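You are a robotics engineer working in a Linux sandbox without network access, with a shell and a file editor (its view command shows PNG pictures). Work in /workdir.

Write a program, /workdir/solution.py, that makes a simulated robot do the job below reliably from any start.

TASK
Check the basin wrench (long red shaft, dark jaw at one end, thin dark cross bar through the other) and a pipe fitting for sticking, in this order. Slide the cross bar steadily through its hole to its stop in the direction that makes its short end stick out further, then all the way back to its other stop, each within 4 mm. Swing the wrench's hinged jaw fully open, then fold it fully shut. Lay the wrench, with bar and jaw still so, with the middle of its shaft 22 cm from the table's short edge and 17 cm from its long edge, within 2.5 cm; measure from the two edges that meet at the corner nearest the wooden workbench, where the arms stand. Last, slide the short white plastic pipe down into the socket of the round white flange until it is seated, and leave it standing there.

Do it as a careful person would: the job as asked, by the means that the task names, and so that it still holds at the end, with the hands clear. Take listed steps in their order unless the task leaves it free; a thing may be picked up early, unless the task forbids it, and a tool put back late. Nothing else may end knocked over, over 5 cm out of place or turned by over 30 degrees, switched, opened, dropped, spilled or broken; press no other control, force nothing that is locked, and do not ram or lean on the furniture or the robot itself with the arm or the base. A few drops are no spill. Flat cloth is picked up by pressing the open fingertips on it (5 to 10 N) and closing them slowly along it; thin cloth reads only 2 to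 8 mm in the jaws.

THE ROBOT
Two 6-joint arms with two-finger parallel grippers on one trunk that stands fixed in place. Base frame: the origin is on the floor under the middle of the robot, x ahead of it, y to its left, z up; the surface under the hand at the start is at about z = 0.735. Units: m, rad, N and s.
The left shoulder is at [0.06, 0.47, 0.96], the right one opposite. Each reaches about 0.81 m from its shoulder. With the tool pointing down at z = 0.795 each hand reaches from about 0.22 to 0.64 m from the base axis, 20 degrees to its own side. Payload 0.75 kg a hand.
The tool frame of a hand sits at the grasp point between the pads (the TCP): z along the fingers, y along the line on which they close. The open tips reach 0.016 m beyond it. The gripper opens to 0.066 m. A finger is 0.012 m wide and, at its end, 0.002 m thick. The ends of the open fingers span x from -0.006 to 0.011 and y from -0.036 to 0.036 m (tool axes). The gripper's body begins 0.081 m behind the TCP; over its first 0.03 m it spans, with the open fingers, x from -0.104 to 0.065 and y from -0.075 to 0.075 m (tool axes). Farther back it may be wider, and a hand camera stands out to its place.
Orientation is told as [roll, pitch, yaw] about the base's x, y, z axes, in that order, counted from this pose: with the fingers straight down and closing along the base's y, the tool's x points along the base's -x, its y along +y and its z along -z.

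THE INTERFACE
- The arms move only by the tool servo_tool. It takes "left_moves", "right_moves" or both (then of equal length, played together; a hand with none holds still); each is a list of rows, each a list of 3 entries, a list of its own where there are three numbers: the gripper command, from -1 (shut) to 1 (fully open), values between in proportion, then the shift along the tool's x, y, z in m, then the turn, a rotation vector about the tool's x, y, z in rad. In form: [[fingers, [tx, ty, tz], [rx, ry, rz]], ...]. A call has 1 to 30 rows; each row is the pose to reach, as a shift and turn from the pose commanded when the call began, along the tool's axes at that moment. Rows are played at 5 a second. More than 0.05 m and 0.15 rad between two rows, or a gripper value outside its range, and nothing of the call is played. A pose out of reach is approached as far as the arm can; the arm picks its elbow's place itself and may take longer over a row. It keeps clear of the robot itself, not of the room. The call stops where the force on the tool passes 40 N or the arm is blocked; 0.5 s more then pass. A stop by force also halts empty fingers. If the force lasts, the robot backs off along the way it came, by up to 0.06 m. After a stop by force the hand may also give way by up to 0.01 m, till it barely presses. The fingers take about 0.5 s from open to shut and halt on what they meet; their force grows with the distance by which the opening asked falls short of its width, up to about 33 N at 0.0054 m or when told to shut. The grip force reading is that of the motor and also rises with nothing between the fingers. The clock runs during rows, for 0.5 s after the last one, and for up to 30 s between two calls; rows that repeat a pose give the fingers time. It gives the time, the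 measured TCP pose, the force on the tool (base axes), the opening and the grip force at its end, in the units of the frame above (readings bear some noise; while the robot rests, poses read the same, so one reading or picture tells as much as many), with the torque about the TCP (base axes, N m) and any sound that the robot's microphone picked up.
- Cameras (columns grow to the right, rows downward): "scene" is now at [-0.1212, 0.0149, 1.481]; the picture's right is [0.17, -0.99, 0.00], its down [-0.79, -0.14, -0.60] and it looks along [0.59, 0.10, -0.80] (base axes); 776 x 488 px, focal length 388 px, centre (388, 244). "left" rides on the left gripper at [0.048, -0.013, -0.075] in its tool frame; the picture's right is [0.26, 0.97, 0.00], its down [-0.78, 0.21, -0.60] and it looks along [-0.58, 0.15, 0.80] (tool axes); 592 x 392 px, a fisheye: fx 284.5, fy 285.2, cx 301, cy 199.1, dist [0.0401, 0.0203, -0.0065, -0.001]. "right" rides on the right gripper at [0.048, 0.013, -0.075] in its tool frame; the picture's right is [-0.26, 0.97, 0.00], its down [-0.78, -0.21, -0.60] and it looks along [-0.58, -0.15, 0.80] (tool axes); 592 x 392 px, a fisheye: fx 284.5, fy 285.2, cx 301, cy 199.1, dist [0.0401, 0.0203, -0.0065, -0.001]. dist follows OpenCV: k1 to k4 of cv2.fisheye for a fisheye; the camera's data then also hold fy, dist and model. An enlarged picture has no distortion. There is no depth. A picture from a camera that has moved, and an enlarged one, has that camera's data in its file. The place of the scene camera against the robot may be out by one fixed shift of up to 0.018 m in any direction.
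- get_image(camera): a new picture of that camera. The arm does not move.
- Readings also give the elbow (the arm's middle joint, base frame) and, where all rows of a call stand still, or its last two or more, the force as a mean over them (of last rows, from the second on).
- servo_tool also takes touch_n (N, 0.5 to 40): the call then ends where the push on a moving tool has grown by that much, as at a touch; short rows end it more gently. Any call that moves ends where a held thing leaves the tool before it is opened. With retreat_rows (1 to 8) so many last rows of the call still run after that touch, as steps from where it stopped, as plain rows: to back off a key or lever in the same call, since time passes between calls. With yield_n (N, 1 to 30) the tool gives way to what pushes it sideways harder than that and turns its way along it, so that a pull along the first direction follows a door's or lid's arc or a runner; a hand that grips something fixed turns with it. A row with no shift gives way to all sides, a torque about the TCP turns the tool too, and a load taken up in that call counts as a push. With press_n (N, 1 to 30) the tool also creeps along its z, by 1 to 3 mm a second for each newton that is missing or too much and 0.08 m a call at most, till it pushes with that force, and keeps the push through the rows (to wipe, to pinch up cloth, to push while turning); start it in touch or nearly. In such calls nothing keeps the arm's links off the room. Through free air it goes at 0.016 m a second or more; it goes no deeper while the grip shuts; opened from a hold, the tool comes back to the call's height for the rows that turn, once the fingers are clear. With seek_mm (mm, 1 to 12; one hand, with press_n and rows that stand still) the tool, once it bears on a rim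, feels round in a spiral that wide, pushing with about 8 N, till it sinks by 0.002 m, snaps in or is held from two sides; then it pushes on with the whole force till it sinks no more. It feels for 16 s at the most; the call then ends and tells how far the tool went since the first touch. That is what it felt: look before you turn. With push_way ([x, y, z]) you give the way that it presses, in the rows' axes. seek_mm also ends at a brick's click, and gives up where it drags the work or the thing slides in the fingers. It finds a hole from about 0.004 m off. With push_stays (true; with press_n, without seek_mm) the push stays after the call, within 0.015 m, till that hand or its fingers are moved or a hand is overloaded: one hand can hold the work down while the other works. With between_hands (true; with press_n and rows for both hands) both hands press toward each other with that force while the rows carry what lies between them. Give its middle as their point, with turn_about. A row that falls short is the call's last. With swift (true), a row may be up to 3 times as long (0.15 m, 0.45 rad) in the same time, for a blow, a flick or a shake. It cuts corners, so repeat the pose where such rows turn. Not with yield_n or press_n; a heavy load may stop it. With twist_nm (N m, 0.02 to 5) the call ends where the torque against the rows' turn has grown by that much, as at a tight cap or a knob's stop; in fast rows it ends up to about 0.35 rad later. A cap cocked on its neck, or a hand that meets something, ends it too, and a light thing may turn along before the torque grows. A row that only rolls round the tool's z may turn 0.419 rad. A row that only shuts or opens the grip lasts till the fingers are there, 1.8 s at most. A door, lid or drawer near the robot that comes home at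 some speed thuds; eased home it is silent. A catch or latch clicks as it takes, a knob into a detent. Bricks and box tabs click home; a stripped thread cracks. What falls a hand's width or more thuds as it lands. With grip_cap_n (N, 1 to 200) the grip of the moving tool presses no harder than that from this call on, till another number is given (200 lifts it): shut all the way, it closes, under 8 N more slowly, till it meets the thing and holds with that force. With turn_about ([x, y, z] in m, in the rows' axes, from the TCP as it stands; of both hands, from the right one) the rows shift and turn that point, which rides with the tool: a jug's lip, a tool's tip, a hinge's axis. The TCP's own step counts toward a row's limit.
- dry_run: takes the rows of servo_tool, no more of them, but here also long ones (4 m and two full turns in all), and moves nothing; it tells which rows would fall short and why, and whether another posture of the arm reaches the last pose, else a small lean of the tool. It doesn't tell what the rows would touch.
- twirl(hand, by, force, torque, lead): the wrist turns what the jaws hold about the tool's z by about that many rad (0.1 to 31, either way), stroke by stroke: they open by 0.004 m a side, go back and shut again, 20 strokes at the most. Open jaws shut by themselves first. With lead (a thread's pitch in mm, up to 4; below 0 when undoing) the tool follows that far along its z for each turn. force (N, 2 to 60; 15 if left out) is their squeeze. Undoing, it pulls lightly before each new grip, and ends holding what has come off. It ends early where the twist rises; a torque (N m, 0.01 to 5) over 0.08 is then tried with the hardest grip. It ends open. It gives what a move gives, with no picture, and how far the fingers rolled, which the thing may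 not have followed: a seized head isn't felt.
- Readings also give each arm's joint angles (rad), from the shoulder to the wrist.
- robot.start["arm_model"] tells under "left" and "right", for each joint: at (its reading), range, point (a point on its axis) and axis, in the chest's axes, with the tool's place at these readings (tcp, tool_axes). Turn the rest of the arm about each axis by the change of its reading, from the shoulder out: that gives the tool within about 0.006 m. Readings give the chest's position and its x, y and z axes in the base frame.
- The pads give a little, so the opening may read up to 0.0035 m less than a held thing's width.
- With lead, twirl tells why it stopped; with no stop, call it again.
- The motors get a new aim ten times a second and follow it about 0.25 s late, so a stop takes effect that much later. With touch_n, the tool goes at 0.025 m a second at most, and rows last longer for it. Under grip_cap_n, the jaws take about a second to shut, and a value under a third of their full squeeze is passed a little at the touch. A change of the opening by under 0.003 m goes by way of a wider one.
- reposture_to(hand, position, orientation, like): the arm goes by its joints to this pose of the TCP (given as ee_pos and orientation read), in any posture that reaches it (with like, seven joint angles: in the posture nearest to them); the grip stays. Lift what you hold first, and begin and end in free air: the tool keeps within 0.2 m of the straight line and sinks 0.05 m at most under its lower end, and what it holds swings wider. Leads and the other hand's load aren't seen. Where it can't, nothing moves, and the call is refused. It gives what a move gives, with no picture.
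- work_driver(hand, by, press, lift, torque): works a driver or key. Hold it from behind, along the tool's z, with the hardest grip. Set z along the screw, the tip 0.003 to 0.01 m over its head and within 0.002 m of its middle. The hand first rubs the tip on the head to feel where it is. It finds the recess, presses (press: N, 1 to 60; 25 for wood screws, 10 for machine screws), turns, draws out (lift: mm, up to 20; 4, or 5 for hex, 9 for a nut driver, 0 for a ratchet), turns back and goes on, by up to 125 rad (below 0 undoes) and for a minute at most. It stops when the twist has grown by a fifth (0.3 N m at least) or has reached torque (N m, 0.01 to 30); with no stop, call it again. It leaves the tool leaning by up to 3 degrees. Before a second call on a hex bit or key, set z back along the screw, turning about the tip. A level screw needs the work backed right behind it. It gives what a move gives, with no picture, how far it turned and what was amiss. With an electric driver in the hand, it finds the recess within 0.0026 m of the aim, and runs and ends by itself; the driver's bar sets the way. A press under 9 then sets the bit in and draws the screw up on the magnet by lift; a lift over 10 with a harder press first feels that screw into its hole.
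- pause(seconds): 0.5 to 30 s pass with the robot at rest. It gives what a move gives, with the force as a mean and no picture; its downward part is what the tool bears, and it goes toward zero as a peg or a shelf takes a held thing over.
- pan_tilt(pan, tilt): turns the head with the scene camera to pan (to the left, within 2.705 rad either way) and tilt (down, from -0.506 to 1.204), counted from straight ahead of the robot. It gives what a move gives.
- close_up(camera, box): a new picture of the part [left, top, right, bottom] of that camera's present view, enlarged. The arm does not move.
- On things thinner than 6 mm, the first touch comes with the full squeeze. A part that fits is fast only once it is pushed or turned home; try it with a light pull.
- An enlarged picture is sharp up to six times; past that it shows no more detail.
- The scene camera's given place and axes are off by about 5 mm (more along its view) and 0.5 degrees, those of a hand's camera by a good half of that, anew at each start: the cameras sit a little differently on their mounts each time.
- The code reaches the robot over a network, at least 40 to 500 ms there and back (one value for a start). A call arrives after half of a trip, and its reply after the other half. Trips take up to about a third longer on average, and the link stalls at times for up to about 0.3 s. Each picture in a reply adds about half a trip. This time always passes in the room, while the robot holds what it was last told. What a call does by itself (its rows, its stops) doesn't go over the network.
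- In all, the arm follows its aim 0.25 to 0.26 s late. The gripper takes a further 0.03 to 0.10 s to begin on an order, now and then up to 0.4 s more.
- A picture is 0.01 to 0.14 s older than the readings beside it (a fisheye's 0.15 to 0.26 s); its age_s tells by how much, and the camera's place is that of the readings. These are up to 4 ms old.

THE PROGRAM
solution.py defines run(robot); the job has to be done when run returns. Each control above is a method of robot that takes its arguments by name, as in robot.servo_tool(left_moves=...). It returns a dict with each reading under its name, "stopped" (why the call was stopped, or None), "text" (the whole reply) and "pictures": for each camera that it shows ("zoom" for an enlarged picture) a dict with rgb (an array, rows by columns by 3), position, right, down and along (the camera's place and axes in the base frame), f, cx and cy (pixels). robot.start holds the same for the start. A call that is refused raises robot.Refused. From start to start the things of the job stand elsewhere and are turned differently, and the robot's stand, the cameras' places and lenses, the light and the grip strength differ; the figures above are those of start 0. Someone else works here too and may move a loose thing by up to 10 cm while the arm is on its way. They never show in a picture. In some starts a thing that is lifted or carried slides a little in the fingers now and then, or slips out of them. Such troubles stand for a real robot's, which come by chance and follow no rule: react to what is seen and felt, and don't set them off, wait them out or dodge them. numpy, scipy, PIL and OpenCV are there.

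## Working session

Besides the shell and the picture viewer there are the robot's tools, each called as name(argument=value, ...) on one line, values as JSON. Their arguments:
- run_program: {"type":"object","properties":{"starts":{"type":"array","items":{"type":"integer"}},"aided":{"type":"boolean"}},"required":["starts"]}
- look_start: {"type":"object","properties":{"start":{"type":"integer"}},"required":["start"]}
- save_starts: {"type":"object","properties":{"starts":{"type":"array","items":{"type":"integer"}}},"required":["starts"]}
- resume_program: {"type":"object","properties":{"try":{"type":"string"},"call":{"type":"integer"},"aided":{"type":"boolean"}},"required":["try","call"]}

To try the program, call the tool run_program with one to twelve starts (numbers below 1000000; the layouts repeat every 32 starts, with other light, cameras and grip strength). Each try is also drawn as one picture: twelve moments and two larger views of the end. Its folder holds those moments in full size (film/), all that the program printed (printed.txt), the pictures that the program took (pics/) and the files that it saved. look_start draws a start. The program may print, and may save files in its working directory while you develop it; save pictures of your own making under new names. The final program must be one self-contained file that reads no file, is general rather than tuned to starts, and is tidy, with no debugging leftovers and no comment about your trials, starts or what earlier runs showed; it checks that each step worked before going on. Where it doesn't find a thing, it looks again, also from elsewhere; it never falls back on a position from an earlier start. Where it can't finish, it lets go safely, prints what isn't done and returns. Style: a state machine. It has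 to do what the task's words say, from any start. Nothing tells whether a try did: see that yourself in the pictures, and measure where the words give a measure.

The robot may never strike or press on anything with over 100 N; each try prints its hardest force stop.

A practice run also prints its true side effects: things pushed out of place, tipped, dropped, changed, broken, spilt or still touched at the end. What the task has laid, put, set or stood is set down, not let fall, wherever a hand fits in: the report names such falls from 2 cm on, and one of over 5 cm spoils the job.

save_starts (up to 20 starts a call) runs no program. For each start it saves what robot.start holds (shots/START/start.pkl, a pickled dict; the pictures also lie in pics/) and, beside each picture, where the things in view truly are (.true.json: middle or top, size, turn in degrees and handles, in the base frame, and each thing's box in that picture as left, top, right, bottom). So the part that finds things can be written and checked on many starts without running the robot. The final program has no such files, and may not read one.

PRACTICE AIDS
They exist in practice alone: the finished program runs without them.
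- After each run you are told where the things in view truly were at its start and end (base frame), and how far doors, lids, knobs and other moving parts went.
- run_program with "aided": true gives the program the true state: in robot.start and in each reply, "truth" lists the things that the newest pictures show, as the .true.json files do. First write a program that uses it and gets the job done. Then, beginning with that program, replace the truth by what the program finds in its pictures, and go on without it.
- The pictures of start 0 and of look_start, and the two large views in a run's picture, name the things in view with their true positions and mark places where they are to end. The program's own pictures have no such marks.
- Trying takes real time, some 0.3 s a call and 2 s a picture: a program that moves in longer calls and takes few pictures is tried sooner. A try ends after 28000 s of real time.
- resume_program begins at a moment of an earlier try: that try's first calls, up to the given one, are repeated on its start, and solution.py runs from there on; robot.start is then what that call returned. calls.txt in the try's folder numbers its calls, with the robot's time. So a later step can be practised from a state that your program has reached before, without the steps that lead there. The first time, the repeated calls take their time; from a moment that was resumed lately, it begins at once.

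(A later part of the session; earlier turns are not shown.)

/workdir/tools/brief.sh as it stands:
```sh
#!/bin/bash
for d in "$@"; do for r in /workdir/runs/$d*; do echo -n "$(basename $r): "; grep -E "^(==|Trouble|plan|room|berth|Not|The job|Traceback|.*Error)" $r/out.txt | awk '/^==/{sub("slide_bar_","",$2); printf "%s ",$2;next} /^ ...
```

run_program(starts=[200,207,212,213,214,215,216,217,218,219,220,221], aided=true)

```text
start 200: the program ran to its end; ended at 363 s after 162 calls; force stops 0; side effects: none; picture: runs/054_start200/film.png
truly, at the start (base frame, m): wrench cross bar middle [0.275, 0.003, 0.744], slid to 0.008 (shut 0.0, open 0.03); wrench jaw middle [0.494, 0.17, 0.746], turned to 0.2 degrees (shut 0.0, open 60.0); basin wrench middle [0.386, 0.075, 0.745], turned 46.0 degrees; white pipe stub middle [0.456, -0.203, 0.746], turned 134.0 degrees; socket flange middle [0.462, 0.018, 0.751], turned 44.0 degrees; bagged supply tube middle [0.379, 0.251, 0.745], turned 43.0 degrees; large roller wheel middle [0.537, 0.104, 0.747], turned to 0.7 degrees (shut 0.0, open 360.0); brad box middle [0.604, 0.317, 0.746], turned 108.0 degrees; spline roller middle [0.625, 0.099, 0.747], turned -3.0 degrees; torpedo level middle [0.683, 0.198, 0.747], turned 136.0 degrees; solder spool middle [0.681, 0.29, 0.756], turned 5.0 degrees; midget wrench pouch middle [0.622, 0.021, 0.738], turned 44.0 degrees; large screwdriver middle [0.639, 0.158, 0.748], turned 153.0 degrees; small roller wheel middle [0.713, 0.095, 0.747], turned to 0.4 degrees (shut 0.0, open 360.0); bagged drain plug middle [0.765, 0.209, 0.775], turned -45.0 degrees; rubber eraser block middle [0.552, -0.177, 0.747], turned 35.0 degrees
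truly, at the end (base frame, m): wrench cross bar middle [0.313, -0.048, 0.744], slid to 0.0003 (shut 0.0, open 0.03); wrench jaw middle [0.493, 0.161, 0.746], turned to -0.0 degrees (shut 0.0, open 60.0); basin wrench middle [0.41, 0.044, 0.745], turned 60.0 degrees; folding table top [0.778, -0.141, 0.735], turned -45.0 degrees; white pipe stub middle [0.467, 0.018, 0.796], turned 104.0 degrees; socket flange middle [0.466, 0.018, 0.751], turned 44.0 degrees; bagged supply tube middle [0.379, 0.251, 0.745], turned 43.0 degrees
truly, parts that move: wrench cross bar slides from 0 (shut) to 30 (open) mm: 8 at the start, -0 to 30 on the way, 0.3 at the end; wrench jaw turns from 0 (shut) to 60 (open) degrees: 0.2 at the start, -0 to 60 on the way, -0 at the end; large roller wheel turns from 0 (shut) to 360 (open) degrees: 0.7 at the start, 0.7 to 0.7 on the way, 0.7 at the end; small roller wheel turns from 0 (shut) to 360 (open) degrees: 0.4 at the start, 0.4 to 0.4 on the way, 0.4 at the end
The job is done.

start 207: the program ran to its end; ended at 374 s after 175 calls; force stops 0; side effects: none; picture: runs/054_start207/film.png
truly, at the start (base frame, m): wrench cross bar middle [0.239, 0.049, 0.744], slid to 0.008 (shut 0.0, open 0.03); wrench jaw middle [0.458, 0.216, 0.746], turned to 0.2 degrees (shut 0.0, open 60.0); basin wrench middle [0.35, 0.121, 0.745], turned 46.0 degrees; white pipe stub middle [0.301, -0.054, 0.746], turned -72.0 degrees; socket flange middle [0.512, -0.052, 0.751], turned 42.0 degrees; bagged supply tube middle [0.379, 0.251, 0.745], turned 43.0 degrees; brad box middle [0.604, 0.318, 0.746], turned 108.0 degrees; large roller wheel middle [0.537, 0.104, 0.747], turned to 0.7 degrees (shut 0.0, open 360.0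); rubber eraser block middle [0.552, -0.177, 0.747], turned 35.0 degrees; solder spool middle [0.681, 0.29, 0.756], turned 5.0 degrees; square key middle [0.58, -0.175, 0.742], turned -56.0 degrees; rubber stopper middle [0.574, -0.202, 0.746], turned 45.0 degrees; carpenter pencil middle [0.604, -0.139, 0.741], turned 27.0 degrees; torpedo level middle [0.683, 0.199, 0.747], turned 136.0 degrees; spline roller middle [0.625, 0.1, 0.747], turned -3.0 degrees; steel coupler middle [0.604, -0.176, 0.744], turned 45.0 degrees
truly, at the end (base frame, m): wrench cross bar middle [0.403, -0.096, 0.744], slid to 0.0 (shut 0.0, open 0.03); wrench jaw middle [0.382, 0.18, 0.746], turned to 0.1 degrees (shut 0.0, open 60.0); basin wrench middle [0.407, 0.038, 0.745], turned 105.0 degrees; folding table top [0.778, -0.141, 0.735], turned -45.0 degrees; white pipe stub middle [0.509, -0.046, 0.796], turned 105.0 degrees; socket flange middle [0.509, -0.046, 0.751], turned 42.0 degrees; bagged supply tube middle [0.379, 0.252, 0.745], turned 43.0 degrees
truly, parts that move: wrench cross bar slides from 0 (shut) to 30 (open) mm: 8 at the start, -0 to 30 on the way, 0 at the end; wrench jaw turns from 0 (shut) to 60 (open) degrees: 0.2 at the start, 0 to 60 on the way, 0.1 at the end; large roller wheel turns from 0 (shut) to 360 (open) degrees: 0.7 at the start, 0.7 to 0.7 on the way, 0.7 at the end; small roller wheel turns from 0 (shut) to 360 (open) degrees: 0.4 at the start, 0.4 to 0.4 on the way, 0.4 at the end; left tool box latch turns from 0 (shut) to 100 (open) degrees: 84 at the start, 84 to 84 on the way, 84 at the end
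The job is done.

start 212: the program ran to its end; ended at 408 s after 175 calls; force stops 0; side effects: none; picture: runs/054_start212/film.png
truly, at the start (base frame, m): wrench cross bar middle [0.305, 0.009, 0.744], slid to 0.008 (shut 0.0, open 0.03); wrench jaw middle [0.524, 0.176, 0.746], turned to 0.2 degrees (shut 0.0, open 60.0); basin wrench middle [0.415, 0.08, 0.745], turned 46.0 degrees; white pipe stub middle [0.396, -0.102, 0.746], turned 132.0 degrees; socket flange middle [0.476, -0.046, 0.751], turned -156.0 degrees; bagged supply tube middle [0.379, 0.251, 0.745], turned 43.0 degrees; brad box middle [0.604, 0.317, 0.746], turned 108.0 degrees; large roller wheel middle [0.537, 0.104, 0.747], turned to 0.7 degrees (shut 0.0, open 360.0); rubber eraser block middle [0.552, -0.177, 0.747], turned 35.0 degrees; solder spool middle [0.681, 0.29, 0.756], turned 5.0 degrees; square key middle [0.58, -0.175, 0.742], turned -56.0 degrees; spline roller middle [0.625, 0.099, 0.747], turned -3.0 degrees; rubber stopper middle [0.574, -0.202, 0.746], turned 45.0 degrees; dark nut middle [0.588, -0.166, 0.741], turned 45.0 degrees; torpedo level middle [0.683, 0.198, 0.747], turned 136.0 degrees; brass slug middle [0.6, -0.157, 0.741], turned 45.0 degrees
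truly, at the end (base frame, m): wrench cross bar middle [0.28, 0.052, 0.744], slid to 0.0 (shut 0.0, open 0.03); wrench jaw middle [0.557, 0.058, 0.746], turned to -0.0 degrees (shut 0.0, open 60.0); basin wrench middle [0.414, 0.04, 0.745], turned 12.0 degrees; white pipe stub middle [0.476, -0.046, 0.796], turned 102.0 degrees; socket flange middle [0.476, -0.046, 0.751], turned -157.0 degrees; bagged supply tube middle [0.379, 0.251, 0.745], turned 43.0 degrees
truly, parts that move: wrench cross bar slides from 0 (shut) to 30 (open) mm: 8 at the start, -0 to 30 on the way, 0 at the end; wrench jaw turns from 0 (shut) to 60 (open) degrees: 0.2 at the start, -0 to 60 on the way, -0 at the end; large roller wheel turns from 0 (shut) to 360 (open) degrees: 0.7 at the start, 0.7 to 0.7 on the way, 0.7 at the end; small roller wheel turns from 0 (shut) to 360 (open) degrees: 0.4 at the start, 0.4 to 0.4 on the way, 0.4 at the end; left tool box latch turns from 0 (shut) to 100 (open) degrees: 84 at the start, 84 to 84 on the way, 84 at the end
The job is done.

start 213: the program ran to its end; ended at 518 s after 204 calls; force stops 0; side effects: none; picture: runs/054_start213/film.png
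truly, at the start (base frame, m): wrench cross bar middle [0.278, 0.013, 0.744], slid to 0.008 (shut 0.0, open 0.03); wrench jaw middle [0.497, 0.18, 0.746], turned to 0.2 degrees (shut 0.0, open 60.0); basin wrench middle [0.388, 0.085, 0.745], turned 46.0 degrees; white pipe stub middle [0.397, -0.049, 0.746], turned -57.0 degrees; socket flange middle [0.472, 0.022, 0.751], turned -38.0 degrees; bagged supply tube middle [0.379, 0.251, 0.745], turned 43.0 degrees; brad box middle [0.604, 0.317, 0.746], turned 108.0 degrees; large roller wheel middle [0.537, 0.104, 0.747], turned to 0.7 degrees (shut 0.0, open 360.0); solder spool middle [0.681, 0.29, 0.756], turned 5.0 degrees; torpedo level middle [0.683, 0.198, 0.747], turned 136.0 degrees; spline roller middle [0.625, 0.099, 0.747], turned -3.0 degrees; large screwdriver middle [0.639, 0.158, 0.748], turned 153.0 degrees; bagged drain plug middle [0.765, 0.209, 0.775], turned -45.0 degrees; rubber eraser block middle [0.552, -0.177, 0.747], turned 35.0 degrees; midget wrench pouch middle [0.622, 0.021, 0.738], turned 44.0 degrees; square key middle [0.58, -0.175, 0.742], turned -56.0 degrees
truly, at the end (base frame, m): wrench cross bar middle [0.312, -0.048, 0.744], slid to 0.0003 (shut 0.0, open 0.03); wrench jaw middle [0.496, 0.159, 0.746], turned to 0.0 degrees (shut 0.0, open 60.0); basin wrench middle [0.411, 0.042, 0.745], turned 59.0 degrees; folding table top [0.778, -0.141, 0.735], turned -45.0 degrees; white pipe stub middle [0.474, 0.021, 0.796], turned 112.0 degrees; socket flange middle [0.474, 0.021, 0.751], turned -39.0 degrees; bagged supply tube middle [0.379, 0.251, 0.745], turned 43.0 degrees
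truly, parts that move: wrench cross bar slides from 0 (shut) to 30 (open) mm: 8 at the start, -0 to 29.8 on the way, 0.3 at the end; wrench jaw turns from 0 (shut) to 60 (open) degrees: 0.2 at the start, -0 to 60 on the way, 0 at the end; large roller wheel turns from 0 (shut) to 360 (open) degrees: 0.7 at the start, 0.7 to 0.7 on the way, 0.7 at the end; small roller wheel turns from 0 (shut) to 360 (open) degrees: 0.4 at the start, 0.4 to 0.4 on the way, 0.4 at the end
The job is done.

start 214: the program ran to its end; ended at 412 s after 177 calls; force stops 0; side effects: none; picture: runs/054_start214/film.png
truly, at the start (base frame, m): wrench cross bar middle [0.231, 0.05, 0.744], slid to 0.008 (shut 0.0, open 0.03); wrench jaw middle [0.45, 0.217, 0.746], turned to 0.2 degrees (shut 0.0, open 60.0); basin wrench middle [0.342, 0.121, 0.745], turned 46.0 degrees; white pipe stub middle [0.523, -0.075, 0.746], turned 51.0 degrees; socket flange middle [0.395, -0.008, 0.751], turned 43.0 degrees; bagged supply tube middle [0.379, 0.251, 0.745], turned 43.0 degrees; brad box middle [0.604, 0.317, 0.746], turned 108.0 degrees; large roller wheel middle [0.537, 0.104, 0.747], turned to 0.7 degrees (shut 0.0, open 360.0); rubber eraser block middle [0.552, -0.177, 0.747], turned 35.0 degrees; solder spool middle [0.681, 0.29, 0.756], turned 5.0 degrees; midget wrench pouch middle [0.622, 0.021, 0.738], turned 44.0 degrees; square key middle [0.58, -0.175, 0.742], turned -56.0 degrees; carpenter pencil middle [0.604, -0.139, 0.741], turned 27.0 degrees; rubber stopper middle [0.574, -0.202, 0.746], turned 45.0 degrees; spline roller middle [0.625, 0.099, 0.747], turned -3.0 degrees; steel coupler middle [0.604, -0.177, 0.744], turned 45.0 degrees
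truly, at the end (base frame, m): wrench cross bar middle [0.285, 0.051, 0.744], slid to 0.0001 (shut 0.0, open 0.03); wrench jaw middle [0.562, 0.054, 0.746], turned to 0.0 degrees (shut 0.0, open 60.0); basin wrench middle [0.418, 0.038, 0.745], turned 11.0 degrees; folding table top [0.778, -0.141, 0.735], turned -45.0 degrees; white pipe stub middle [0.401, -0.032, 0.796], turned -12.0 degrees; socket flange middle [0.401, -0.032, 0.751], turned 42.0 degrees; bagged supply tube middle [0.379, 0.251, 0.745], turned 43.0 degrees
truly, parts that move: wrench cross bar slides from 0 (shut) to 30 (open) mm: 8 at the start, -0 to 30 on the way, 0.1 at the end; wrench jaw turns from 0 (shut) to 60 (open) degrees: 0.2 at the start, 0 to 60 on the way, 0 at the end; large roller wheel turns from 0 (shut) to 360 (open) degrees: 0.7 at the start, 0.7 to 0.7 on the way, 0.7 at the end; small roller wheel turns from 0 (shut) to 360 (open) degrees: 0.4 at the start, 0.4 to 0.4 on the way, 0.4 at the end
The job is done.

start 215: the program ran to its end; ended at 390 s after 175 calls; force stops 0; side effects: none; picture: runs/054_start215/film.png
truly, at the start (base frame, m): wrench cross bar middle [0.265, -0.001, 0.744], slid to 0.008 (shut 0.0, open 0.03); wrench jaw middle [0.484, 0.166, 0.746], turned to 0.2 degrees (shut 0.0, open 60.0); basin wrench middle [0.376, 0.07, 0.745], turned 46.0 degrees; white pipe stub middle [0.455, -0.091, 0.746], turned -57.0 degrees; socket flange middle [0.511, 0.026, 0.751], turned -45.0 degrees; bagged supply tube middle [0.379, 0.251, 0.745], turned 43.0 degrees; brad box middle [0.604, 0.317, 0.746], turned 108.0 degrees; solder spool middle [0.681, 0.29, 0.756], turned 5.0 degrees; large roller wheel middle [0.537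, 0.104, 0.747], turned to 0.7 degrees (shut 0.0, open 360.0); rubber eraser block middle [0.552, -0.177, 0.747], turned 35.0 degrees; square key middle [0.58, -0.175, 0.742], turned -56.0 degrees; torpedo level middle [0.683, 0.198, 0.747], turned 136.0 degrees; rubber stopper middle [0.574, -0.202, 0.746], turned 45.0 degrees; carpenter pencil middle [0.604, -0.139, 0.741], turned 27.0 degrees; brass slug middle [0.6, -0.157, 0.741], turned 45.0 degrees; spline roller middle [0.625, 0.099, 0.747], turned -3.0 degrees
truly, at the end (base frame, m): wrench cross bar middle [0.333, -0.059, 0.744], slid to 0.0007 (shut 0.0, open 0.03); wrench jaw middle [0.484, 0.172, 0.746], turned to 0.1 degrees (shut 0.0, open 60.0); basin wrench middle [0.417, 0.044, 0.745], turned 67.0 degrees; folding table top [0.778, -0.141, 0.735], turned -45.0 degrees; white pipe stub middle [0.51, 0.025, 0.796], turned -52.0 degrees; socket flange middle [0.51, 0.025, 0.751], turned -44.0 degrees; bagged supply tube middle [0.379, 0.251, 0.745], turned 43.0 degrees
truly, parts that move: wrench cross bar slides from 0 (shut) to 30 (open) mm: 8 at the start, -0 to 30 on the way, 0.7 at the end; wrench jaw turns from 0 (shut) to 60 (open) degrees: 0.2 at the start, -0 to 60 on the way, 0.1 at the end; large roller wheel turns from 0 (shut) to 360 (open) degrees: 0.7 at the start, 0.7 to 0.7 on the way, 0.7 at the end; small roller wheel turns from 0 (shut) to 360 (open) degrees: 0.4 at the start, 0.4 to 0.4 on the way, 0.4 at the end; left tool box latch turns from 0 (shut) to 100 (open) degrees: 84 at the start, 84 to 84 on the way, 84 at the end
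The job is done.

start 216: the program ran to its end; ended at 437 s after 170 calls; force stops 0; side effects: none; picture: runs/054_start216/film.png
truly, at the start (base frame, m): wrench cross bar middle [0.318, 0.072, 0.744], slid to 0.008 (shut 0.0, open 0.03); wrench jaw middle [0.537, 0.238, 0.746], turned to 0.1 degrees (shut 0.0, open 60.0); basin wrench middle [0.429, 0.143, 0.745], turned 46.0 degrees; white pipe stub middle [0.451, -0.12, 0.746], turned -146.0 degrees; socket flange middle [0.46, 0.031, 0.751], turned -84.0 degrees; bagged supply tube middle [0.379, 0.251, 0.745], turned 43.0 degrees; rubber eraser block middle [0.552, -0.177, 0.747], turned 35.0 degrees; large roller wheel middle [0.537, 0.104, 0.747], turned to 0.7 degrees (shut 0.0, open 360.0); square key middle [0.58, -0.175, 0.742], turned -56.0 degrees; rubber stopper middle [0.574, -0.202, 0.746], turned 45.0 degrees; carpenter pencil middle [0.604, -0.139, 0.741], turned 27.0 degrees; brass slug middle [0.6, -0.157, 0.741], turned 45.0 degrees; steel coupler middle [0.604, -0.177, 0.744], turned 45.0 degrees; midget wrench pouch middle [0.622, 0.021, 0.738], turned 44.0 degrees; rubber washer middle [0.623, -0.156, 0.74], turned 45.0 degrees; brad box middle [0.604, 0.317, 0.746], turned 108.0 degrees
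truly, at the end (base frame, m): wrench cross bar middle [0.282, 0.055, 0.744], slid to 0.0 (shut 0.0, open 0.03); wrench jaw middle [0.559, 0.049, 0.746], turned to 0.0 degrees (shut 0.0, open 60.0); basin wrench middle [0.415, 0.038, 0.745], turned 9.0 degrees; folding table top [0.778, -0.141, 0.735], turned -45.0 degrees; white pipe stub middle [0.427, -0.031, 0.796], turned 152.0 degrees; socket flange middle [0.427, -0.031, 0.751], turned -84.0 degrees; bagged supply tube middle [0.381, 0.254, 0.745], turned 42.0 degrees
truly, parts that move: wrench cross bar slides from 0 (shut) to 30 (open) mm: 8 at the start, -0 to 30 on the way, 0 at the end; wrench jaw turns from 0 (shut) to 60 (open) degrees: 0.1 at the start, -0 to 60 on the way, 0 at the end; large roller wheel turns from 0 (shut) to 360 (open) degrees: 0.7 at the start, 0.7 to 0.8 on the way, 0.8 at the end; small roller wheel turns from 0 (shut) to 360 (open) degrees: 0.4 at the start, 0.3 to 0.4 on the way, 0.3 at the end
Trouble: the flange is not where it was
The job is done.

start 217: the program ran to its end; ended at 328 s after 157 calls; force stops 0; side effects: none; picture: runs/054_start217/film.png
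truly, at the start (base frame, m): wrench cross bar middle [0.267, 0.056, 0.744], slid to 0.008 (shut 0.0, open 0.03); wrench jaw middle [0.486, 0.222, 0.746], turned to 0.2 degrees (shut 0.0, open 60.0); basin wrench middle [0.377, 0.127, 0.745], turned 46.0 degrees; white pipe stub middle [0.403, -0.055, 0.746], turned 77.0 degrees; socket flange middle [0.511, 0.027, 0.751], turned -45.0 degrees; bagged supply tube middle [0.379, 0.251, 0.745], turned 43.0 degrees; brad box middle [0.604, 0.318, 0.746], turned 108.0 degrees; large roller wheel middle [0.537, 0.104, 0.747], turned to 0.7 degrees (shut 0.0, open 360.0); rubber eraser block middle [0.552, -0.177, 0.747], turned 35.0 degrees; square key middle [0.58, -0.175, 0.742], turned -56.0 degrees; carpenter pencil middle [0.604, -0.139, 0.741], turned 27.0 degrees; rubber stopper middle [0.574, -0.202, 0.746], turned 45.0 degrees; brass slug middle [0.6, -0.156, 0.741], turned 45.0 degrees; midget wrench pouch middle [0.622, 0.021, 0.738], turned 44.0 degrees; solder spool middle [0.681, 0.29, 0.756], turned 5.0 degrees; steel coupler middle [0.604, -0.176, 0.744], turned 45.0 degrees
truly, at the end (base frame, m): wrench cross bar middle [0.303, -0.023, 0.744], slid to 0.0003 (shut 0.0, open 0.03); wrench jaw middle [0.522, 0.145, 0.746], turned to -0.0 degrees (shut 0.0, open 60.0); basin wrench middle [0.417, 0.047, 0.745], turned 48.0 degrees; white pipe stub middle [0.512, 0.029, 0.796], turned -57.0 degrees; socket flange middle [0.512, 0.029, 0.751], turned -47.0 degrees; bagged supply tube middle [0.379, 0.251, 0.745], turned 43.0 degrees
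truly, parts that move: wrench cross bar slides from 0 (shut) to 30 (open) mm: 8 at the start, -0 to 30 on the way, 0.3 at the end; wrench jaw turns from 0 (shut) to 60 (open) degrees: 0.2 at the start, -0 to 60 on the way, -0 at the end; large roller wheel turns from 0 (shut) to 360 (open) degrees: 0.7 at the start, 0.7 to 0.7 on the way, 0.7 at the end; small roller wheel turns from 0 (shut) to 360 (open) degrees: 0.4 at the start, 0.4 to 0.4 on the way, 0.4 at the end; left tool box latch turns from 0 (shut) to 100 (open) degrees: 84 at the start, 84 to 84 on the way, 84 at the end
The job is done.

start 218: the program ran to its end; ended at 459 s after 197 calls; force stops 0; side effects: none; picture: runs/054_start218/film.png
truly, at the start (base frame, m): wrench cross bar middle [0.27, -0.003, 0.744], slid to 0.008 (shut 0.0, open 0.03); wrench jaw middle [0.489, 0.164, 0.746], turned to 0.2 degrees (shut 0.0, open 60.0); basin wrench middle [0.381, 0.068, 0.745], turned 46.0 degrees; white pipe stub middle [0.4, -0.071, 0.746], turned -3.0 degrees; socket flange middle [0.481, 0.016, 0.751], turned 45.0 degrees; bagged supply tube middle [0.379, 0.251, 0.745], turned 43.0 degrees; large roller wheel middle [0.537, 0.104, 0.747], turned to 0.7 degrees (shut 0.0, open 360.0); brad box middle [0.604, 0.317, 0.746], turned 108.0 degrees; spline roller middle [0.625, 0.099, 0.747], turned -3.0 degrees; solder spool middle [0.681, 0.29, 0.756], turned 5.0 degrees; torpedo level middle [0.683, 0.198, 0.747], turned 136.0 degrees; rubber eraser block middle [0.552, -0.177, 0.747], turned 35.0 degrees; large screwdriver middle [0.639, 0.158, 0.748], turned 153.0 degrees; square key middle [0.58, -0.175, 0.742], turned -56.0 degrees
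truly, at the end (base frame, m): wrench cross bar middle [0.32, -0.052, 0.744], slid to 0.0007 (shut 0.0, open 0.03); wrench jaw middle [0.498, 0.16, 0.746], turned to 0.0 degrees (shut 0.0, open 60.0); basin wrench middle [0.416, 0.041, 0.745], turned 61.0 degrees; folding table top [0.778, -0.141, 0.735], turned -45.0 degrees; white pipe stub middle [0.481, 0.015, 0.796], turned -60.0 degrees; socket flange middle [0.481, 0.015, 0.751], turned 45.0 degrees; bagged supply tube middle [0.379, 0.251, 0.745], turned 43.0 degrees
truly, parts that move: wrench cross bar slides from 0 (shut) to 30 (open) mm: 8 at the start, -0 to 30 on the way, 0.7 at the end; wrench jaw turns from 0 (shut) to 60 (open) degrees: 0.2 at the start, -0 to 60 on the way, 0 at the end; large roller wheel turns from 0 (shut) to 360 (open) degrees: 0.7 at the start, 0.7 to 0.7 on the way, 0.7 at the end; small roller wheel turns from 0 (shut) to 360 (open) degrees: 0.4 at the start, 0.4 to 0.4 on the way, 0.4 at the end; left tool box latch turns from 0 (shut) to 100 (open) degrees: 84 at the start, 84 to 84 on the way, 84 at the end
The job is done.

start 219: the program ran to its end; ended at 352 s after 163 calls; force stops 0; side effects: none; picture: runs/054_start219/film.png
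truly, at the start (base frame, m): wrench cross bar middle [0.305, 0.022, 0.744], slid to 0.008 (shut 0.0, open 0.03); wrench jaw middle [0.524, 0.189, 0.746], turned to 0.2 degrees (shut 0.0, open 60.0); basin wrench middle [0.416, 0.094, 0.745], turned 46.0 degrees; white pipe stub middle [0.422, -0.142, 0.746], turned 41.0 degrees; socket flange middle [0.489, -0.041, 0.751], turned 138.0 degrees; bagged supply tube middle [0.379, 0.251, 0.745], turned 43.0 degrees; brad box middle [0.604, 0.317, 0.746], turned 108.0 degrees; large roller wheel middle [0.537, 0.104, 0.747], turned to 0.7 degrees (shut 0.0, open 360.0); solder spool middle [0.681, 0.29, 0.756], turned 5.0 degrees; rubber eraser block middle [0.552, -0.177, 0.747], turned 35.0 degrees; torpedo level middle [0.683, 0.198, 0.747], turned 136.0 degrees; spline roller middle [0.625, 0.099, 0.747], turned -3.0 degrees; square key middle [0.58, -0.175, 0.742], turned -56.0 degrees; rubber stopper middle [0.574, -0.202, 0.746], turned 45.0 degrees; carpenter pencil middle [0.604, -0.139, 0.741], turned 27.0 degrees; brass slug middle [0.6, -0.157, 0.741], turned 45.0 degrees
truly, at the end (base frame, m): wrench cross bar middle [0.315, -0.048, 0.744], slid to 0.0 (shut 0.0, open 0.03); wrench jaw middle [0.497, 0.161, 0.746], turned to 0.3 degrees (shut 0.0, open 60.0); basin wrench middle [0.414, 0.043, 0.745], turned 60.0 degrees; white pipe stub middle [0.488, -0.039, 0.796], turned -81.0 degrees; socket flange middle [0.488, -0.039, 0.751], turned 137.0 degrees; bagged supply tube middle [0.379, 0.251, 0.745], turned 43.0 degrees
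truly, parts that move: wrench cross bar slides from 0 (shut) to 30 (open) mm: 8 at the start, -0 to 30 on the way, 0 at the end; wrench jaw turns from 0 (shut) to 60 (open) degrees: 0.2 at the start, -0 to 60 on the way, 0.3 at the end; large roller wheel turns from 0 (shut) to 360 (open) degrees: 0.7 at the start, 0.7 to 0.7 on the way, 0.7 at the end; small roller wheel turns from 0 (shut) to 360 (open) degrees: 0.4 at the start, 0.4 to 0.4 on the way, 0.4 at the end; left tool box latch turns from 0 (shut) to 100 (open) degrees: 84 at the start, 84 to 84 on the way, 84 at the end
The job is done.

start 220: the program ran to its end; ended at 454 s after 190 calls; force stops 0; side effects: none; picture: runs/054_start220/film.png
truly, at the start (base frame, m): wrench cross bar middle [0.298, 0.47, 0.744], slid to 0.008 (shut 0.0, open 0.03); wrench jaw middle [0.571, 0.433, 0.746], turned to 0.2 degrees (shut 0.0, open 60.0); basin wrench middle [0.427, 0.442, 0.745], turned 1.0 degrees; folding table top [0.55, -0.05, 0.735], turned -90.0 degrees; white pipe stub middle [0.297, 0.299, 0.746], turned -49.0 degrees; socket flange middle [0.461, 0.283, 0.751], turned -166.0 degrees; rubber stopper middle [0.363, 0.051, 0.746], turned 0.0 degrees; rubber eraser block middle [0.365, 0.084, 0.747], turned -10.0 degrees; green cap middle [0.374, -0.069, 0.744], turned 0.0 degrees; wooden dowel middle [0.392, -0.041, 0.741], turned -2.0 degrees; steel coupler middle [0.402, 0.048, 0.744], turned 0.0 degrees; square key middle [0.386, 0.066, 0.742], turned -101.0 degrees; dark nut middle [0.398, 0.067, 0.741], turned 0.0 degrees; pocket screwdriver middle [0.433, -0.057, 0.744], turned -4.0 degrees; brass slug middle [0.414, 0.065, 0.741], turned 0.0 degrees; rubber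 washer middle [0.43, 0.05, 0.74], turned 0.0 degrees
truly, at the end (base frame, m): wrench cross bar middle [0.345, 0.227, 0.744], slid to 0.0001 (shut 0.0, open 0.03); wrench jaw middle [0.463, 0.477, 0.746], turned to 0.0 degrees (shut 0.0, open 60.0); basin wrench middle [0.414, 0.341, 0.745], turned 75.0 degrees; folding table top [0.55, -0.05, 0.735], turned -90.0 degrees; white pipe stub middle [0.461, 0.28, 0.796], turned 79.0 degrees; socket flange middle [0.461, 0.28, 0.751], turned -168.0 degrees; right tool box latch middle [0.307, -0.531, 0.924], turned to 84.0 degrees (shut 0.0, open 100.0); braided connector middle [0.427, -0.444, 0.816], turned -90.0 degrees; copper pipe middle [0.449, -0.469, 0.803], turned 4.0 degrees; oil tin cap middle [0.441, -0.59, 0.787], turned 100.0 degrees; aerator pack middle [0.436, -0.42, 0.801], turned -105.0 degrees; hand cleaner jar middle [0.485, -0.522, 0.791], turned 119.0 degrees; tool box middle [0.477, -0.383, 0.834], turned -90.0 degrees; cutting oil tin middle [0.477, -0.584, 0.787], turned 100.0 degrees; ferrule pack middle [0.467, -0.424, 0.801], turned -102.0 degrees; primer can cap middle [0.556, -0.495, 0.856], turned 0.0 degrees
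truly, parts that move: wrench cross bar slides from 0 (shut) to 30 (open) mm: 8 at the start, -0 to 30 on the way, 0.1 at the end; wrench jaw turns from 0 (shut) to 60 (open) degrees: 0.2 at the start, -0 to 60 on the way, 0 at the end; left tool box latch turns from 0 (shut) to 100 (open) degrees: 84 at the start, 84 to 84 on the way, 84 at the end; right tool box latch turns from 0 (shut) to 100 (open) degrees: 84 at the start, 84 to 84 on the way, 84 at the end; large roller wheel turns from 0 (shut) to 360 (open) degrees: 0.7 at the start, 0.7 to 0.7 on the way, 0.7 at the end; small roller wheel turns from 0 (shut) to 360 (open) degrees: 0.4 at the start, 0.4 to 0.4 on the way, 0.4 at the end
Trouble: the basin wrench is not where it was
The job is done.

start 221: the program ran to its end; ended at 515 s after 215 calls; force stops 1, the hardest at 40 N; side effects: none; picture: runs/054_start221/film.png
truly, at the start (base frame, m): wrench cross bar middle [0.251, 0.032, 0.744], slid to 0.008 (shut 0.0, open 0.03); wrench jaw middle [0.47, 0.198, 0.746], turned to 0.2 degrees (shut 0.0, open 60.0); basin wrench middle [0.362, 0.103, 0.745], turned 46.0 degrees; white pipe stub middle [0.355, -0.075, 0.746], turned 178.0 degrees; socket flange middle [0.462, 0.016, 0.751], turned 108.0 degrees; bagged supply tube middle [0.379, 0.251, 0.745], turned 43.0 degrees; large roller wheel middle [0.537, 0.104, 0.747], turned to 0.7 degrees (shut 0.0, open 360.0); brad box middle [0.604, 0.318, 0.746], turned 108.0 degrees; rubber eraser block middle [0.552, -0.177, 0.747], turned 35.0 degrees; square key middle [0.58, -0.175, 0.742], turned -56.0 degrees; midget wrench pouch middle [0.622, 0.021, 0.738], turned 44.0 degrees; carpenter pencil middle [0.604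, -0.139, 0.741], turned 27.0 degrees; rubber stopper middle [0.574, -0.202, 0.746], turned 45.0 degrees; spline roller middle [0.625, 0.1, 0.747], turned -3.0 degrees; steel coupler middle [0.604, -0.176, 0.744], turned 45.0 degrees; solder spool middle [0.681, 0.29, 0.756], turned 5.0 degrees
truly, at the end (base frame, m): wrench cross bar middle [0.301, -0.018, 0.744], slid to 0.0006 (shut 0.0, open 0.03); wrench jaw middle [0.518, 0.153, 0.746], turned to 0.1 degrees (shut 0.0, open 60.0); basin wrench middle [0.414, 0.053, 0.745], turned 49.0 degrees; white pipe stub middle [0.466, 0.015, 0.796], turned 104.0 degrees; socket flange middle [0.467, 0.015, 0.751], turned 110.0 degrees; bagged supply tube middle [0.379, 0.251, 0.745], turned 43.0 degrees
truly, parts that move: wrench cross bar slides from 0 (shut) to 30 (open) mm: 8 at the start, -0 to 30 on the way, 0.6 at the end; wrench jaw turns from 0 (shut) to 60 (open) degrees: 0.2 at the start, -0 to 60 on the way, 0.1 at the end; large roller wheel turns from 0 (shut) to 360 (open) degrees: 0.7 at the start, 0.7 to 0.7 on the way, 0.7 at the end; small roller wheel turns from 0 (shut) to 360 (open) degrees: 0.4 at the start, 0.4 to 0.4 on the way, 0.4 at the end; left tool box latch turns from 0 (shut) to 100 (open) degrees: 84 at the start, 84 to 84 on the way, 84 at the end
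Trouble: the basin wrench is not where it was
Trouble: the right arm was stopped: stopped in row 1 (right hand): the force on the tool passed its limit at 40 N (the readings are from after the stop); the commanded pose is now the measured one
The job is done.
```

```bash
cd /workdir; tools/brief.sh 054_ | cut -c1-420; grep -n -B12 -A3 "Trouble: the right arm" runs/054_start221/out.txt | cut -c1-200; grep -n -B7 -A3 "passed its limit" runs/054_start221/trace.txt | cut -c1-190
```

```text
054_start200:  out (b 0.0r) back (b 0.01r) swing_jaw (b 0.12l) lay_wrench [berth 0.98] (b 2.32l) check_wrench survey seat_pipe (w 0.48r) find_socket enter_socket push_home check_all <The job is done.> 
054_start207:  out [room 6.11] (b 0.0l) (b 0.16l) back (b 0.18l) swing_jaw (b 0.03l) lay_wrench [berth 1.88] (b 0.15l) check_wrench survey seat_pipe (w 0.5r) find_socket enter_socket push_home check_all <The job is done.> 
054_start212:  out [room 7.58] (b 1.06l) (b 0.21l) back (b 0.39l) swing_jaw (b 0.03l) lay_wrench [berth 1.23] (b 0.28l) check_wrench survey seat_pipe (w 0.51r) find_socket enter_socket push_home check_all <The job is done.> 
054_start213:  out (b 1.13r) back [room 2.81] (b 0.0l) (b 0.01r) swing_jaw (b 0.03l) lay_wrench [berth 2.4] (w 0.1r) (b 0.65l) check_wrench survey seat_pipe (w 0.52r) find_socket enter_socket push_home check_all <The job is done.> 
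054_start214:  out (b 0.11r) back (b 0.23r) swing_jaw (b 0.0l) lay_wrench [berth 2.29] (f 0.22r) (b 0.27l) check_wrench survey seat_pipe (w 2.24r) find_socket enter_socket push_home check_all <The job is done.> 
054_start215:  out (b 0.0r) back (b 0.0r) swing_jaw (b 0.14l) lay_wrench [room 2.51] (b 1.04l) [berth 0.88] (b 0.43l) check_wrench survey seat_pipe (w 1.66r) find_socket enter_socket push_home check_all <The job is done.> 
054_start216:  out (b 0.19l) back (b 0.18l) swing_jaw (b 0.41l) lay_wrench [berth 2.01] (f 0.39l) <Trouble: the flange is not where it was> recover survey lay_wrench [berth 1.16] (b 0.28l) check_wrench survey seat_pipe (w 1.42r) find_socket enter_socket push_home check_all <The job is done.> 
054_start217:  out (b 0.13l) back (b 0.13l) swing_jaw (b 0.0l) lay_wrench [berth 0.84] (b 0.23l) check_wrench survey seat_pipe (w 0.97r) find_socket enter_socket push_home check_all <The job is done.> 
054_start218:  out [room 2.07] (b 1.02l) (b 0.61r) back (b 0.47r) swing_jaw (b 0.0l) lay_wrench [berth 2.27] (w 0.1r) (b 0.38l) check_wrench survey seat_pipe (w 0.62r) find_socket enter_socket push_home check_all <The job is done.> 
054_start219:  out (b 0.18r) back (b 0.1l) swing_jaw (b 0.0l) lay_wrench [berth 0.76] (b 0.34l) check_wrench survey seat_pipe (w 1.82r) find_socket enter_socket push_home check_all <The job is done.> 
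054_start220:  out (b 0.15l) back (b 0.1l) swing_jaw (b 0.15l) <Trouble: the basin wrench is not where it was> recover survey swing_jaw (b 0.63l) lay_wrench [berth 1.59] (b 0.07l) check_wrench survey swing_jaw (b 0.38l) lay_wrench [berth 0.76] (b 0.0l) check_wrench survey seat_pipe (w 1.56l) find_socket enter_socket push_home check_all <The job is done.> 
054_start221:  out (b 0.07r) back (b 0.1r) swing_jaw (b 0.0l) <Trouble: the basin wrench is not where it was> recover survey swing_jaw (b 0.0l) lay_wrench [berth 3.61] (w 0.06r) (b 1.94l) check_wrench survey seat_pipe (w 0.5r) <Trouble: the right arm was stopped: stopped in row 1 (right hand): the force on the tool passed its limit at 4> recover survey seat_pipe (w 1.1r) find_socket enter_socket push_home check_all <
115-   parts [0.64, 0.81, 0.95] [ 0.1  0.1  0.   0.9  0.3 10.8] slide 0.6 jaw -0.2 -0.7 0.93
116-   track flange [(0.55, 0.89, [4.0, -3.0, 0.0, 0.0])]
117-   track white pipe [(0.25, 0.79, [-0.0, 2.0, 0.0, -5.0])]
118-   find white pipe [(0.36, 0.78, [0.411, -0.088]), (0.34, 0.77, [0.396, -0.085]), (0.28, 0.78, [0.411, -0.088]), (0.27, 0.75, [0.396, -0.085]), (0.27, 0.77, [0.396, -0.085])]
119-   track white pipe [(0.26, 0.76, [-2.0, -1.0, 0.0, -6.0])]
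120-   find white pipe [(0.55, 0.89, [0.41, -0.089]), (0.44, 0.9, [0.409, -0.093]), (0.4, 0.89, [0.41, -0.089]), (0.31, 0.77, [0.416, -0.09])]
121-== seat_pipe W 414,53,745 y49 t0 | 0.0006 | 0.1 | P 414,-91,746 y167 t0 | F 466,13,751 y108 t0
122-plan white pipe 0 0.5 right [ 60.  46.  87. -44.  46. 103.]
123-   track white pipe [(0.25, 0.74, [0.0, -3.0, 0.0, -4.0])]
124-   down [-1.6  0.9  0.2  2.6 -1.5 -0.2]
125-   down [-1.4 -0.6 -1.4 -2.1  4.6 -1.5]
126-   down [-0.8 -0.2  0.3  0.5  2.3 -2.8]
127:Trouble: the right arm was stopped: stopped in row 1 (right hand): the force on the tool passed its limit at 40 N (the readings are from after the stop); the commanded pose is now the measured one
128-== recover W 414,53,745 y49 t0 | 0.0006 | 0.1 | P 414,-92,746 y167 t0 | F 466,13,751 y108 t0
129-== survey W 414,53,745 y49 t0 | 0.0006 | 0.1 | P 414,-92,746 y167 t0 | F 466,13,751 y108 t0
130-   track basin wrench [(0.5, 0.78, [-0.0, -0.0, 0.0, -0.0])]
162-162 servo_tool {} t=407.8 right p=[0.4023, -0.0859, 0.8122] o=[-0.047, -0.576, -0.189] F=[3.1, 4.8, 6.1] T=[-0.33, 0.09, -0.26] w=0.0661 g=0.0 
163-163 close_up {'camera': 'right', 'box': [60, 0, 540, 330]} t=None 0.80 times; it has an f, cx and cy of its own
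164-164 servo_tool {} t=410.4 right p=[0.4018, -0.0861, 0.8106] o=[-0.045, -0.576, -0.194] F=[2.2, 1.9, 6.1] T=[-0.2, 0.11, -0.2] w=0.0421 g=0.1 
165-165 servo_tool {} t=411.7 right p=[0.4032, -0.089, 0.7846] o=[-0.044, -0.57, -0.194] F=[2.2, 5.4, 4.5] T=[-0.32, 0.06, -0.3] w=0.0421 g=0.1 
166-166 servo_tool {} t=413.1 right p=[0.4018, -0.0879, 0.7759] o=[-0.04, -0.581, -0.197] F=[2.6, 4.7, 4.9] T=[-0.35, 0.09, -0.32] w=0.0421 g=0.1 
167-167 servo_tool {} t=414.6 right p=[0.4021, -0.0894, 0.7643] o=[-0.047, -0.576, -0.194] F=[-9.0, -15.1, 6.1] T=[-0.35, 0.06, -0.29] w=0.0421 g=0.1 
168-168 servo_tool {} t=415.9 right p=[0.4027, -0.0889, 0.7561] o=[-0.043, -0.578, -0.197] F=[-10.6, -15.8, 8.6] T=[-0.17, 0.04, -0.09] w=0.0421 g=1.0 
169:169 servo_tool {} t=416.8 right p=[0.4032, -0.0889, 0.7562] o=[-0.045, -0.581, -0.194] F=[-1.8, -5.8, 0.3] T=[0.32, -0.02, 0.22] w=0.0311 g=0.0 stops so far: 1, the hardest at 40 N | sto
170-170 servo_tool {} t=417.9 right p=[0.403, -0.0891, 0.7561] o=[-0.045, -0.58, -0.198] F=[3.3, 5.7, -5.3] T=[0.11, 0.07, 0.06] w=0.0202 g=32.8 stops so far: 1, the hardest at 40 N
171-171 servo_tool {} t=419.6 right p=[0.403, -0.0888, 0.7564] o=[-0.04, -0.58, -0.203] F=[4.1, 8.5, -6.2] T=[-0.32, 0.03, -0.28] w=0.0459 g=0.1 stops so far: 1, the hardest at 40 N
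172-172 servo_tool {} t=421.5 right p=[0.4038, -0.0863, 0.8189] o=[-0.024, -0.58, -0.215] F=[-1.0, -2.5, -9.4] T=[0.33, -0.07, 0.25] w=0.0459 g=0.1 stops so far: 1, the hardest at 40 N
```

```bash
cd /workdir; for f in runs/0[345]*/out.txt; do awk -v f=$(dirname $f | cut -c6-) '/^==/{s=$2} /^plan/{p=$2" "$3} /^Trouble/{t=$0; getline; print f, s, p, "|", substr(t,10,75), "|", substr($0,12,110)}' $f; done | grep -E "^0(4[4-9]|5)" | grep -v "wrench is not found" | sed 's/stopped in row//; s/(left hand)//; s/(right hand)//' | cut -c1-250
```

```text
044_start19 check_wrench basin wrench | the wrench is unclear | W 413,46,745 y48 t0 | 0.0 | 0.0 | P 384,-49,746 y-117 t0 | F 511,26,751 y-45 t0
044_start26 swing_jaw basin wrench | the basin wrench is not where it was | W 376,80,745 y58 t0 | 0.0004 | 0.0 | P 400,-71,746 y-3 t0 | F 481,16,751 y45 t0
045_start69 swing_jaw basin wrench | the basin wrench is not where it was | W 329,-186,745 y21 t0 | 0.0005 | 0.4 | P 252,-333,746 y-4 t0 | F 380,-293,751 y-90 t0
045_start92 slide_bar_out basin wrench | the left arm was stopped:  3 : the force on the to | W 427,442,745 y1 t0 | 0.0079 | 0.3 | P 297,299,746 y-49 t0 | F 461,283,751 y-166 t0
045_start92 slide_bar_out basin wrench | the left arm was stopped:  7 : the force on the to | W 429,442,745 y2 t2 | 0.0074 | 1.2 | P 297,299,746 y-49 t0 | F 461,283,751 y-166 t0
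045_start92 slide_bar_out basin wrench | the left arm was stopped:  3 : the force on the to | W 432,442,745 y2 t0 | 0.007 | 0.3 | P 297,299,746 y-49 t0 | F 461,283,751 y-166 t0
045_start92 slide_bar_out basin wrench | the left arm was stopped:  1 : the force on the to | W 432,442,745 y2 t0 | 0.0065 | 0.5 | P 297,299,746 y-49 t0 | F 461,283,751 y-166 t0
045_start92 slide_bar_out basin wrench | the left arm was stopped:  3 : the force on the to | W 435,443,745 y2 t0 | 0.0062 | 2.1 | P 297,299,746 y-49 t0 | F 461,283,751 y-166 t0
045_start92 slide_bar_out basin wrench | the left arm was stopped:  3 : the force on the to | W 436,443,745 y2 t0 | 0.0061 | 1.6 | P 297,299,746 y-49 t0 | F 461,283,751 y-166 t0
045_start92 slide_bar_back basin wrench | the left arm was stopped:  3 : the force on the to | W 444,441,745 y4 t0 | 0.0296 | 1.2 | P 297,299,746 y-49 t0 | F 461,283,751 y-166 t0
046_start101 slide_bar_back basin wrench | the basin wrench is not where it was | W 309,-106,745 y3 t0 | 0.03 | 0.0 | P 252,-333,746 y-4 t0 | F 380,-293,751 y-90 t0
046_start101 slide_bar_back basin wrench | the fingers came down on something | W 309,-106,745 y3 t0 | 0.03 | 0.0 | P 252,-333,746 y-4 t0 | F 380,-293,751 y-90 t0
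046_start101 slide_bar_back basin wrench | the fingers came down on something | W 309,-106,745 y3 t0 | 0.03 | 0.0 | P 252,-333,746 y-4 t0 | F 380,-293,751 y-90 t0
046_start101 slide_bar_back basin wrench | the right arm was stopped:  5 : the force on the  | W 309,-106,745 y3 t0 | 0.03 | 0.0 | P 252,-333,746 y-4 t0 | F 380,-293,751 y-90 t0
046_start101 slide_bar_back basin wrench | the fingers came down on something | W 309,-106,745 y3 t0 | 0.03 | 0.0 | P 252,-333,746 y-4 t0 | F 380,-293,751 y-90 t0
046_start124 seat_pipe white pipe | the white pipe is not where it was | W 426,340,745 y10 t0 | 0.0001 | -0.0 | P 339,226,746 y-49 t0 | F 461,283,751 y-166 t0
046_start124 seat_pipe white pipe | the white pipe is not where it was | W 426,340,745 y10 t0 | 0.0001 | -0.0 | P 339,226,746 y-49 t0 | F 461,283,751 y-166 t0
046_start124 seat_pipe white pipe | the white pipe is not where it was | W 426,340,745 y10 t0 | 0.0001 | -0.0 | P 339,226,746 y-49 t0 | F 461,283,751 y-166 t0
046_start124 seat_pipe white pipe | the white pipe is not where it was | W 426,340,745 y10 t0 | 0.0001 | -0.0 | P 339,226,746 y-49 t0 | F 461,283,751 y-166 t0
046_start124 seat_pipe white pipe | the white pipe is not where it was | W 426,340,745 y10 t0 | 0.0001 | -0.0 | P 339,226,746 y-49 t0 | F 461,283,751 y-166 t0
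046_start124 seat_pipe white pipe | the white pipe is not where it was | W 426,340,745 y10 t0 | 0.0001 | -0.0 | P 339,226,746 y-49 t0 | F 461,283,751 y-166 t0
046_start124 seat_pipe white pipe | the fingers missed the white pipe | W 426,340,745 y10 t0 | 0.0001 | -0.0 | P 339,226,746 y-49 t0 | F 461,283,751 y-166 t0
046_start156 swing_jaw basin wrench | the basin wrench is not where it was | W 459,374,745 y3 t0 | 0.0 | 0.2 | P 297,299,746 y-49 t0 | F 461,283,751 y-166 t0
046_start156 lay_wrench basin wrench | the left arm was stopped:  1 : the held thing left | W 460,372,745 y6 t0 | 0.0007 | 0.0 | P 297,299,746 y-49 t0 | F 461,283,751 y-166 t0
046_start80 seat_pipe white pipe | the white pipe is not where it was | W 413,44,745 y59 t0 | 0.0001 | 0.0 | P 456,-153,746 y33 t0 | F 453,-8,751 y-24 t0
046_start80 seat_pipe white pipe | the white pipe is not where it was | W 413,44,745 y59 t0 | 0.0001 | 0.0 | P 456,-153,746 y33 t0 | F 453,-8,751 y-24 t0
048_start100 slide_bar_back basin wrench | the basin wrench is not where it was | W 357,150,745 y48 t0 | 0.03 | 0.7 | P 368,-37,746 y60 t0 | F 447,71,751 y38 t0
048_start101 find_socket white pipe | the flange is not where it was | W 332,-216,745 y71 t0 | 0.0 | 0.0 | P 419,-291,838 y-175 t81 | F 379,-290,751 y-89 t0
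048_start102 seat_pipe white pipe | the right arm was stopped:  7 : the held thing le | W 409,43,745 y71 t0 | 0.0002 | 0.0 | P 411,-98,746 y50 t19 | F 472,29,751 y-49 t0
048_start156 swing_jaw basin wrench | the basin wrench is not where it was | W 371,390,745 y4 t0 | 0.0 | 0.2 | P 297,299,746 y-49 t0 | F 461,283,751 y-166 t0
048_start188 lay_wrench basin wrench | the left arm was stopped:  11 : the held thing lef | W 428,385,745 y1 t0 | 0.0007 | 0.1 | P 297,299,746 y-49 t0 | F 461,283,751 y-166 t0
048_start80 lay_wrench basin wrench | the left arm was stopped:  2 : the held thing left | W 411,104,745 y58 t0 | 0.0005 | -0.0 | P 456,-153,746 y33 t0 | F 439,-70,751 y-21 t0
048_start97 seat_pipe white pipe | the left arm was stopped:  7 : the held thing left | W 376,78,745 y57 t0 | 0.0 | 0.1 | P 361,-76,745 y90 t21 | F 444,57,751 y164 t0
054_start216 lay_wrench flange 0 | the flange is not where it was | W 420,145,745 y44 t0 | 0.0 | -0.0 | P 451,-120,746 y-146 t0 | F 425,-30,751 y-82 t0
054_start220 swing_jaw basin wrench | the basin wrench is not where it was | W 443,358,745 y6 t0 | 0.0001 | 0.0 | P 297,299,746 y-49 t0 | F 461,283,751 y-166 t0
054_start221 swing_jaw basin wrench | the basin wrench is not where it was | W 311,92,745 y48 t0 | 0.0001 | -0.0 | P 355,-75,746 y178 t0 | F 462,16,751 y108 t0
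054_start221 seat_pipe white pipe | the right arm was stopped:  1 : the force on the  | W 414,53,745 y49 t0 | 0.0006 | 0.1 | P 414,-92,746 y167 t0 | F 466,13,751 y108 t0
```

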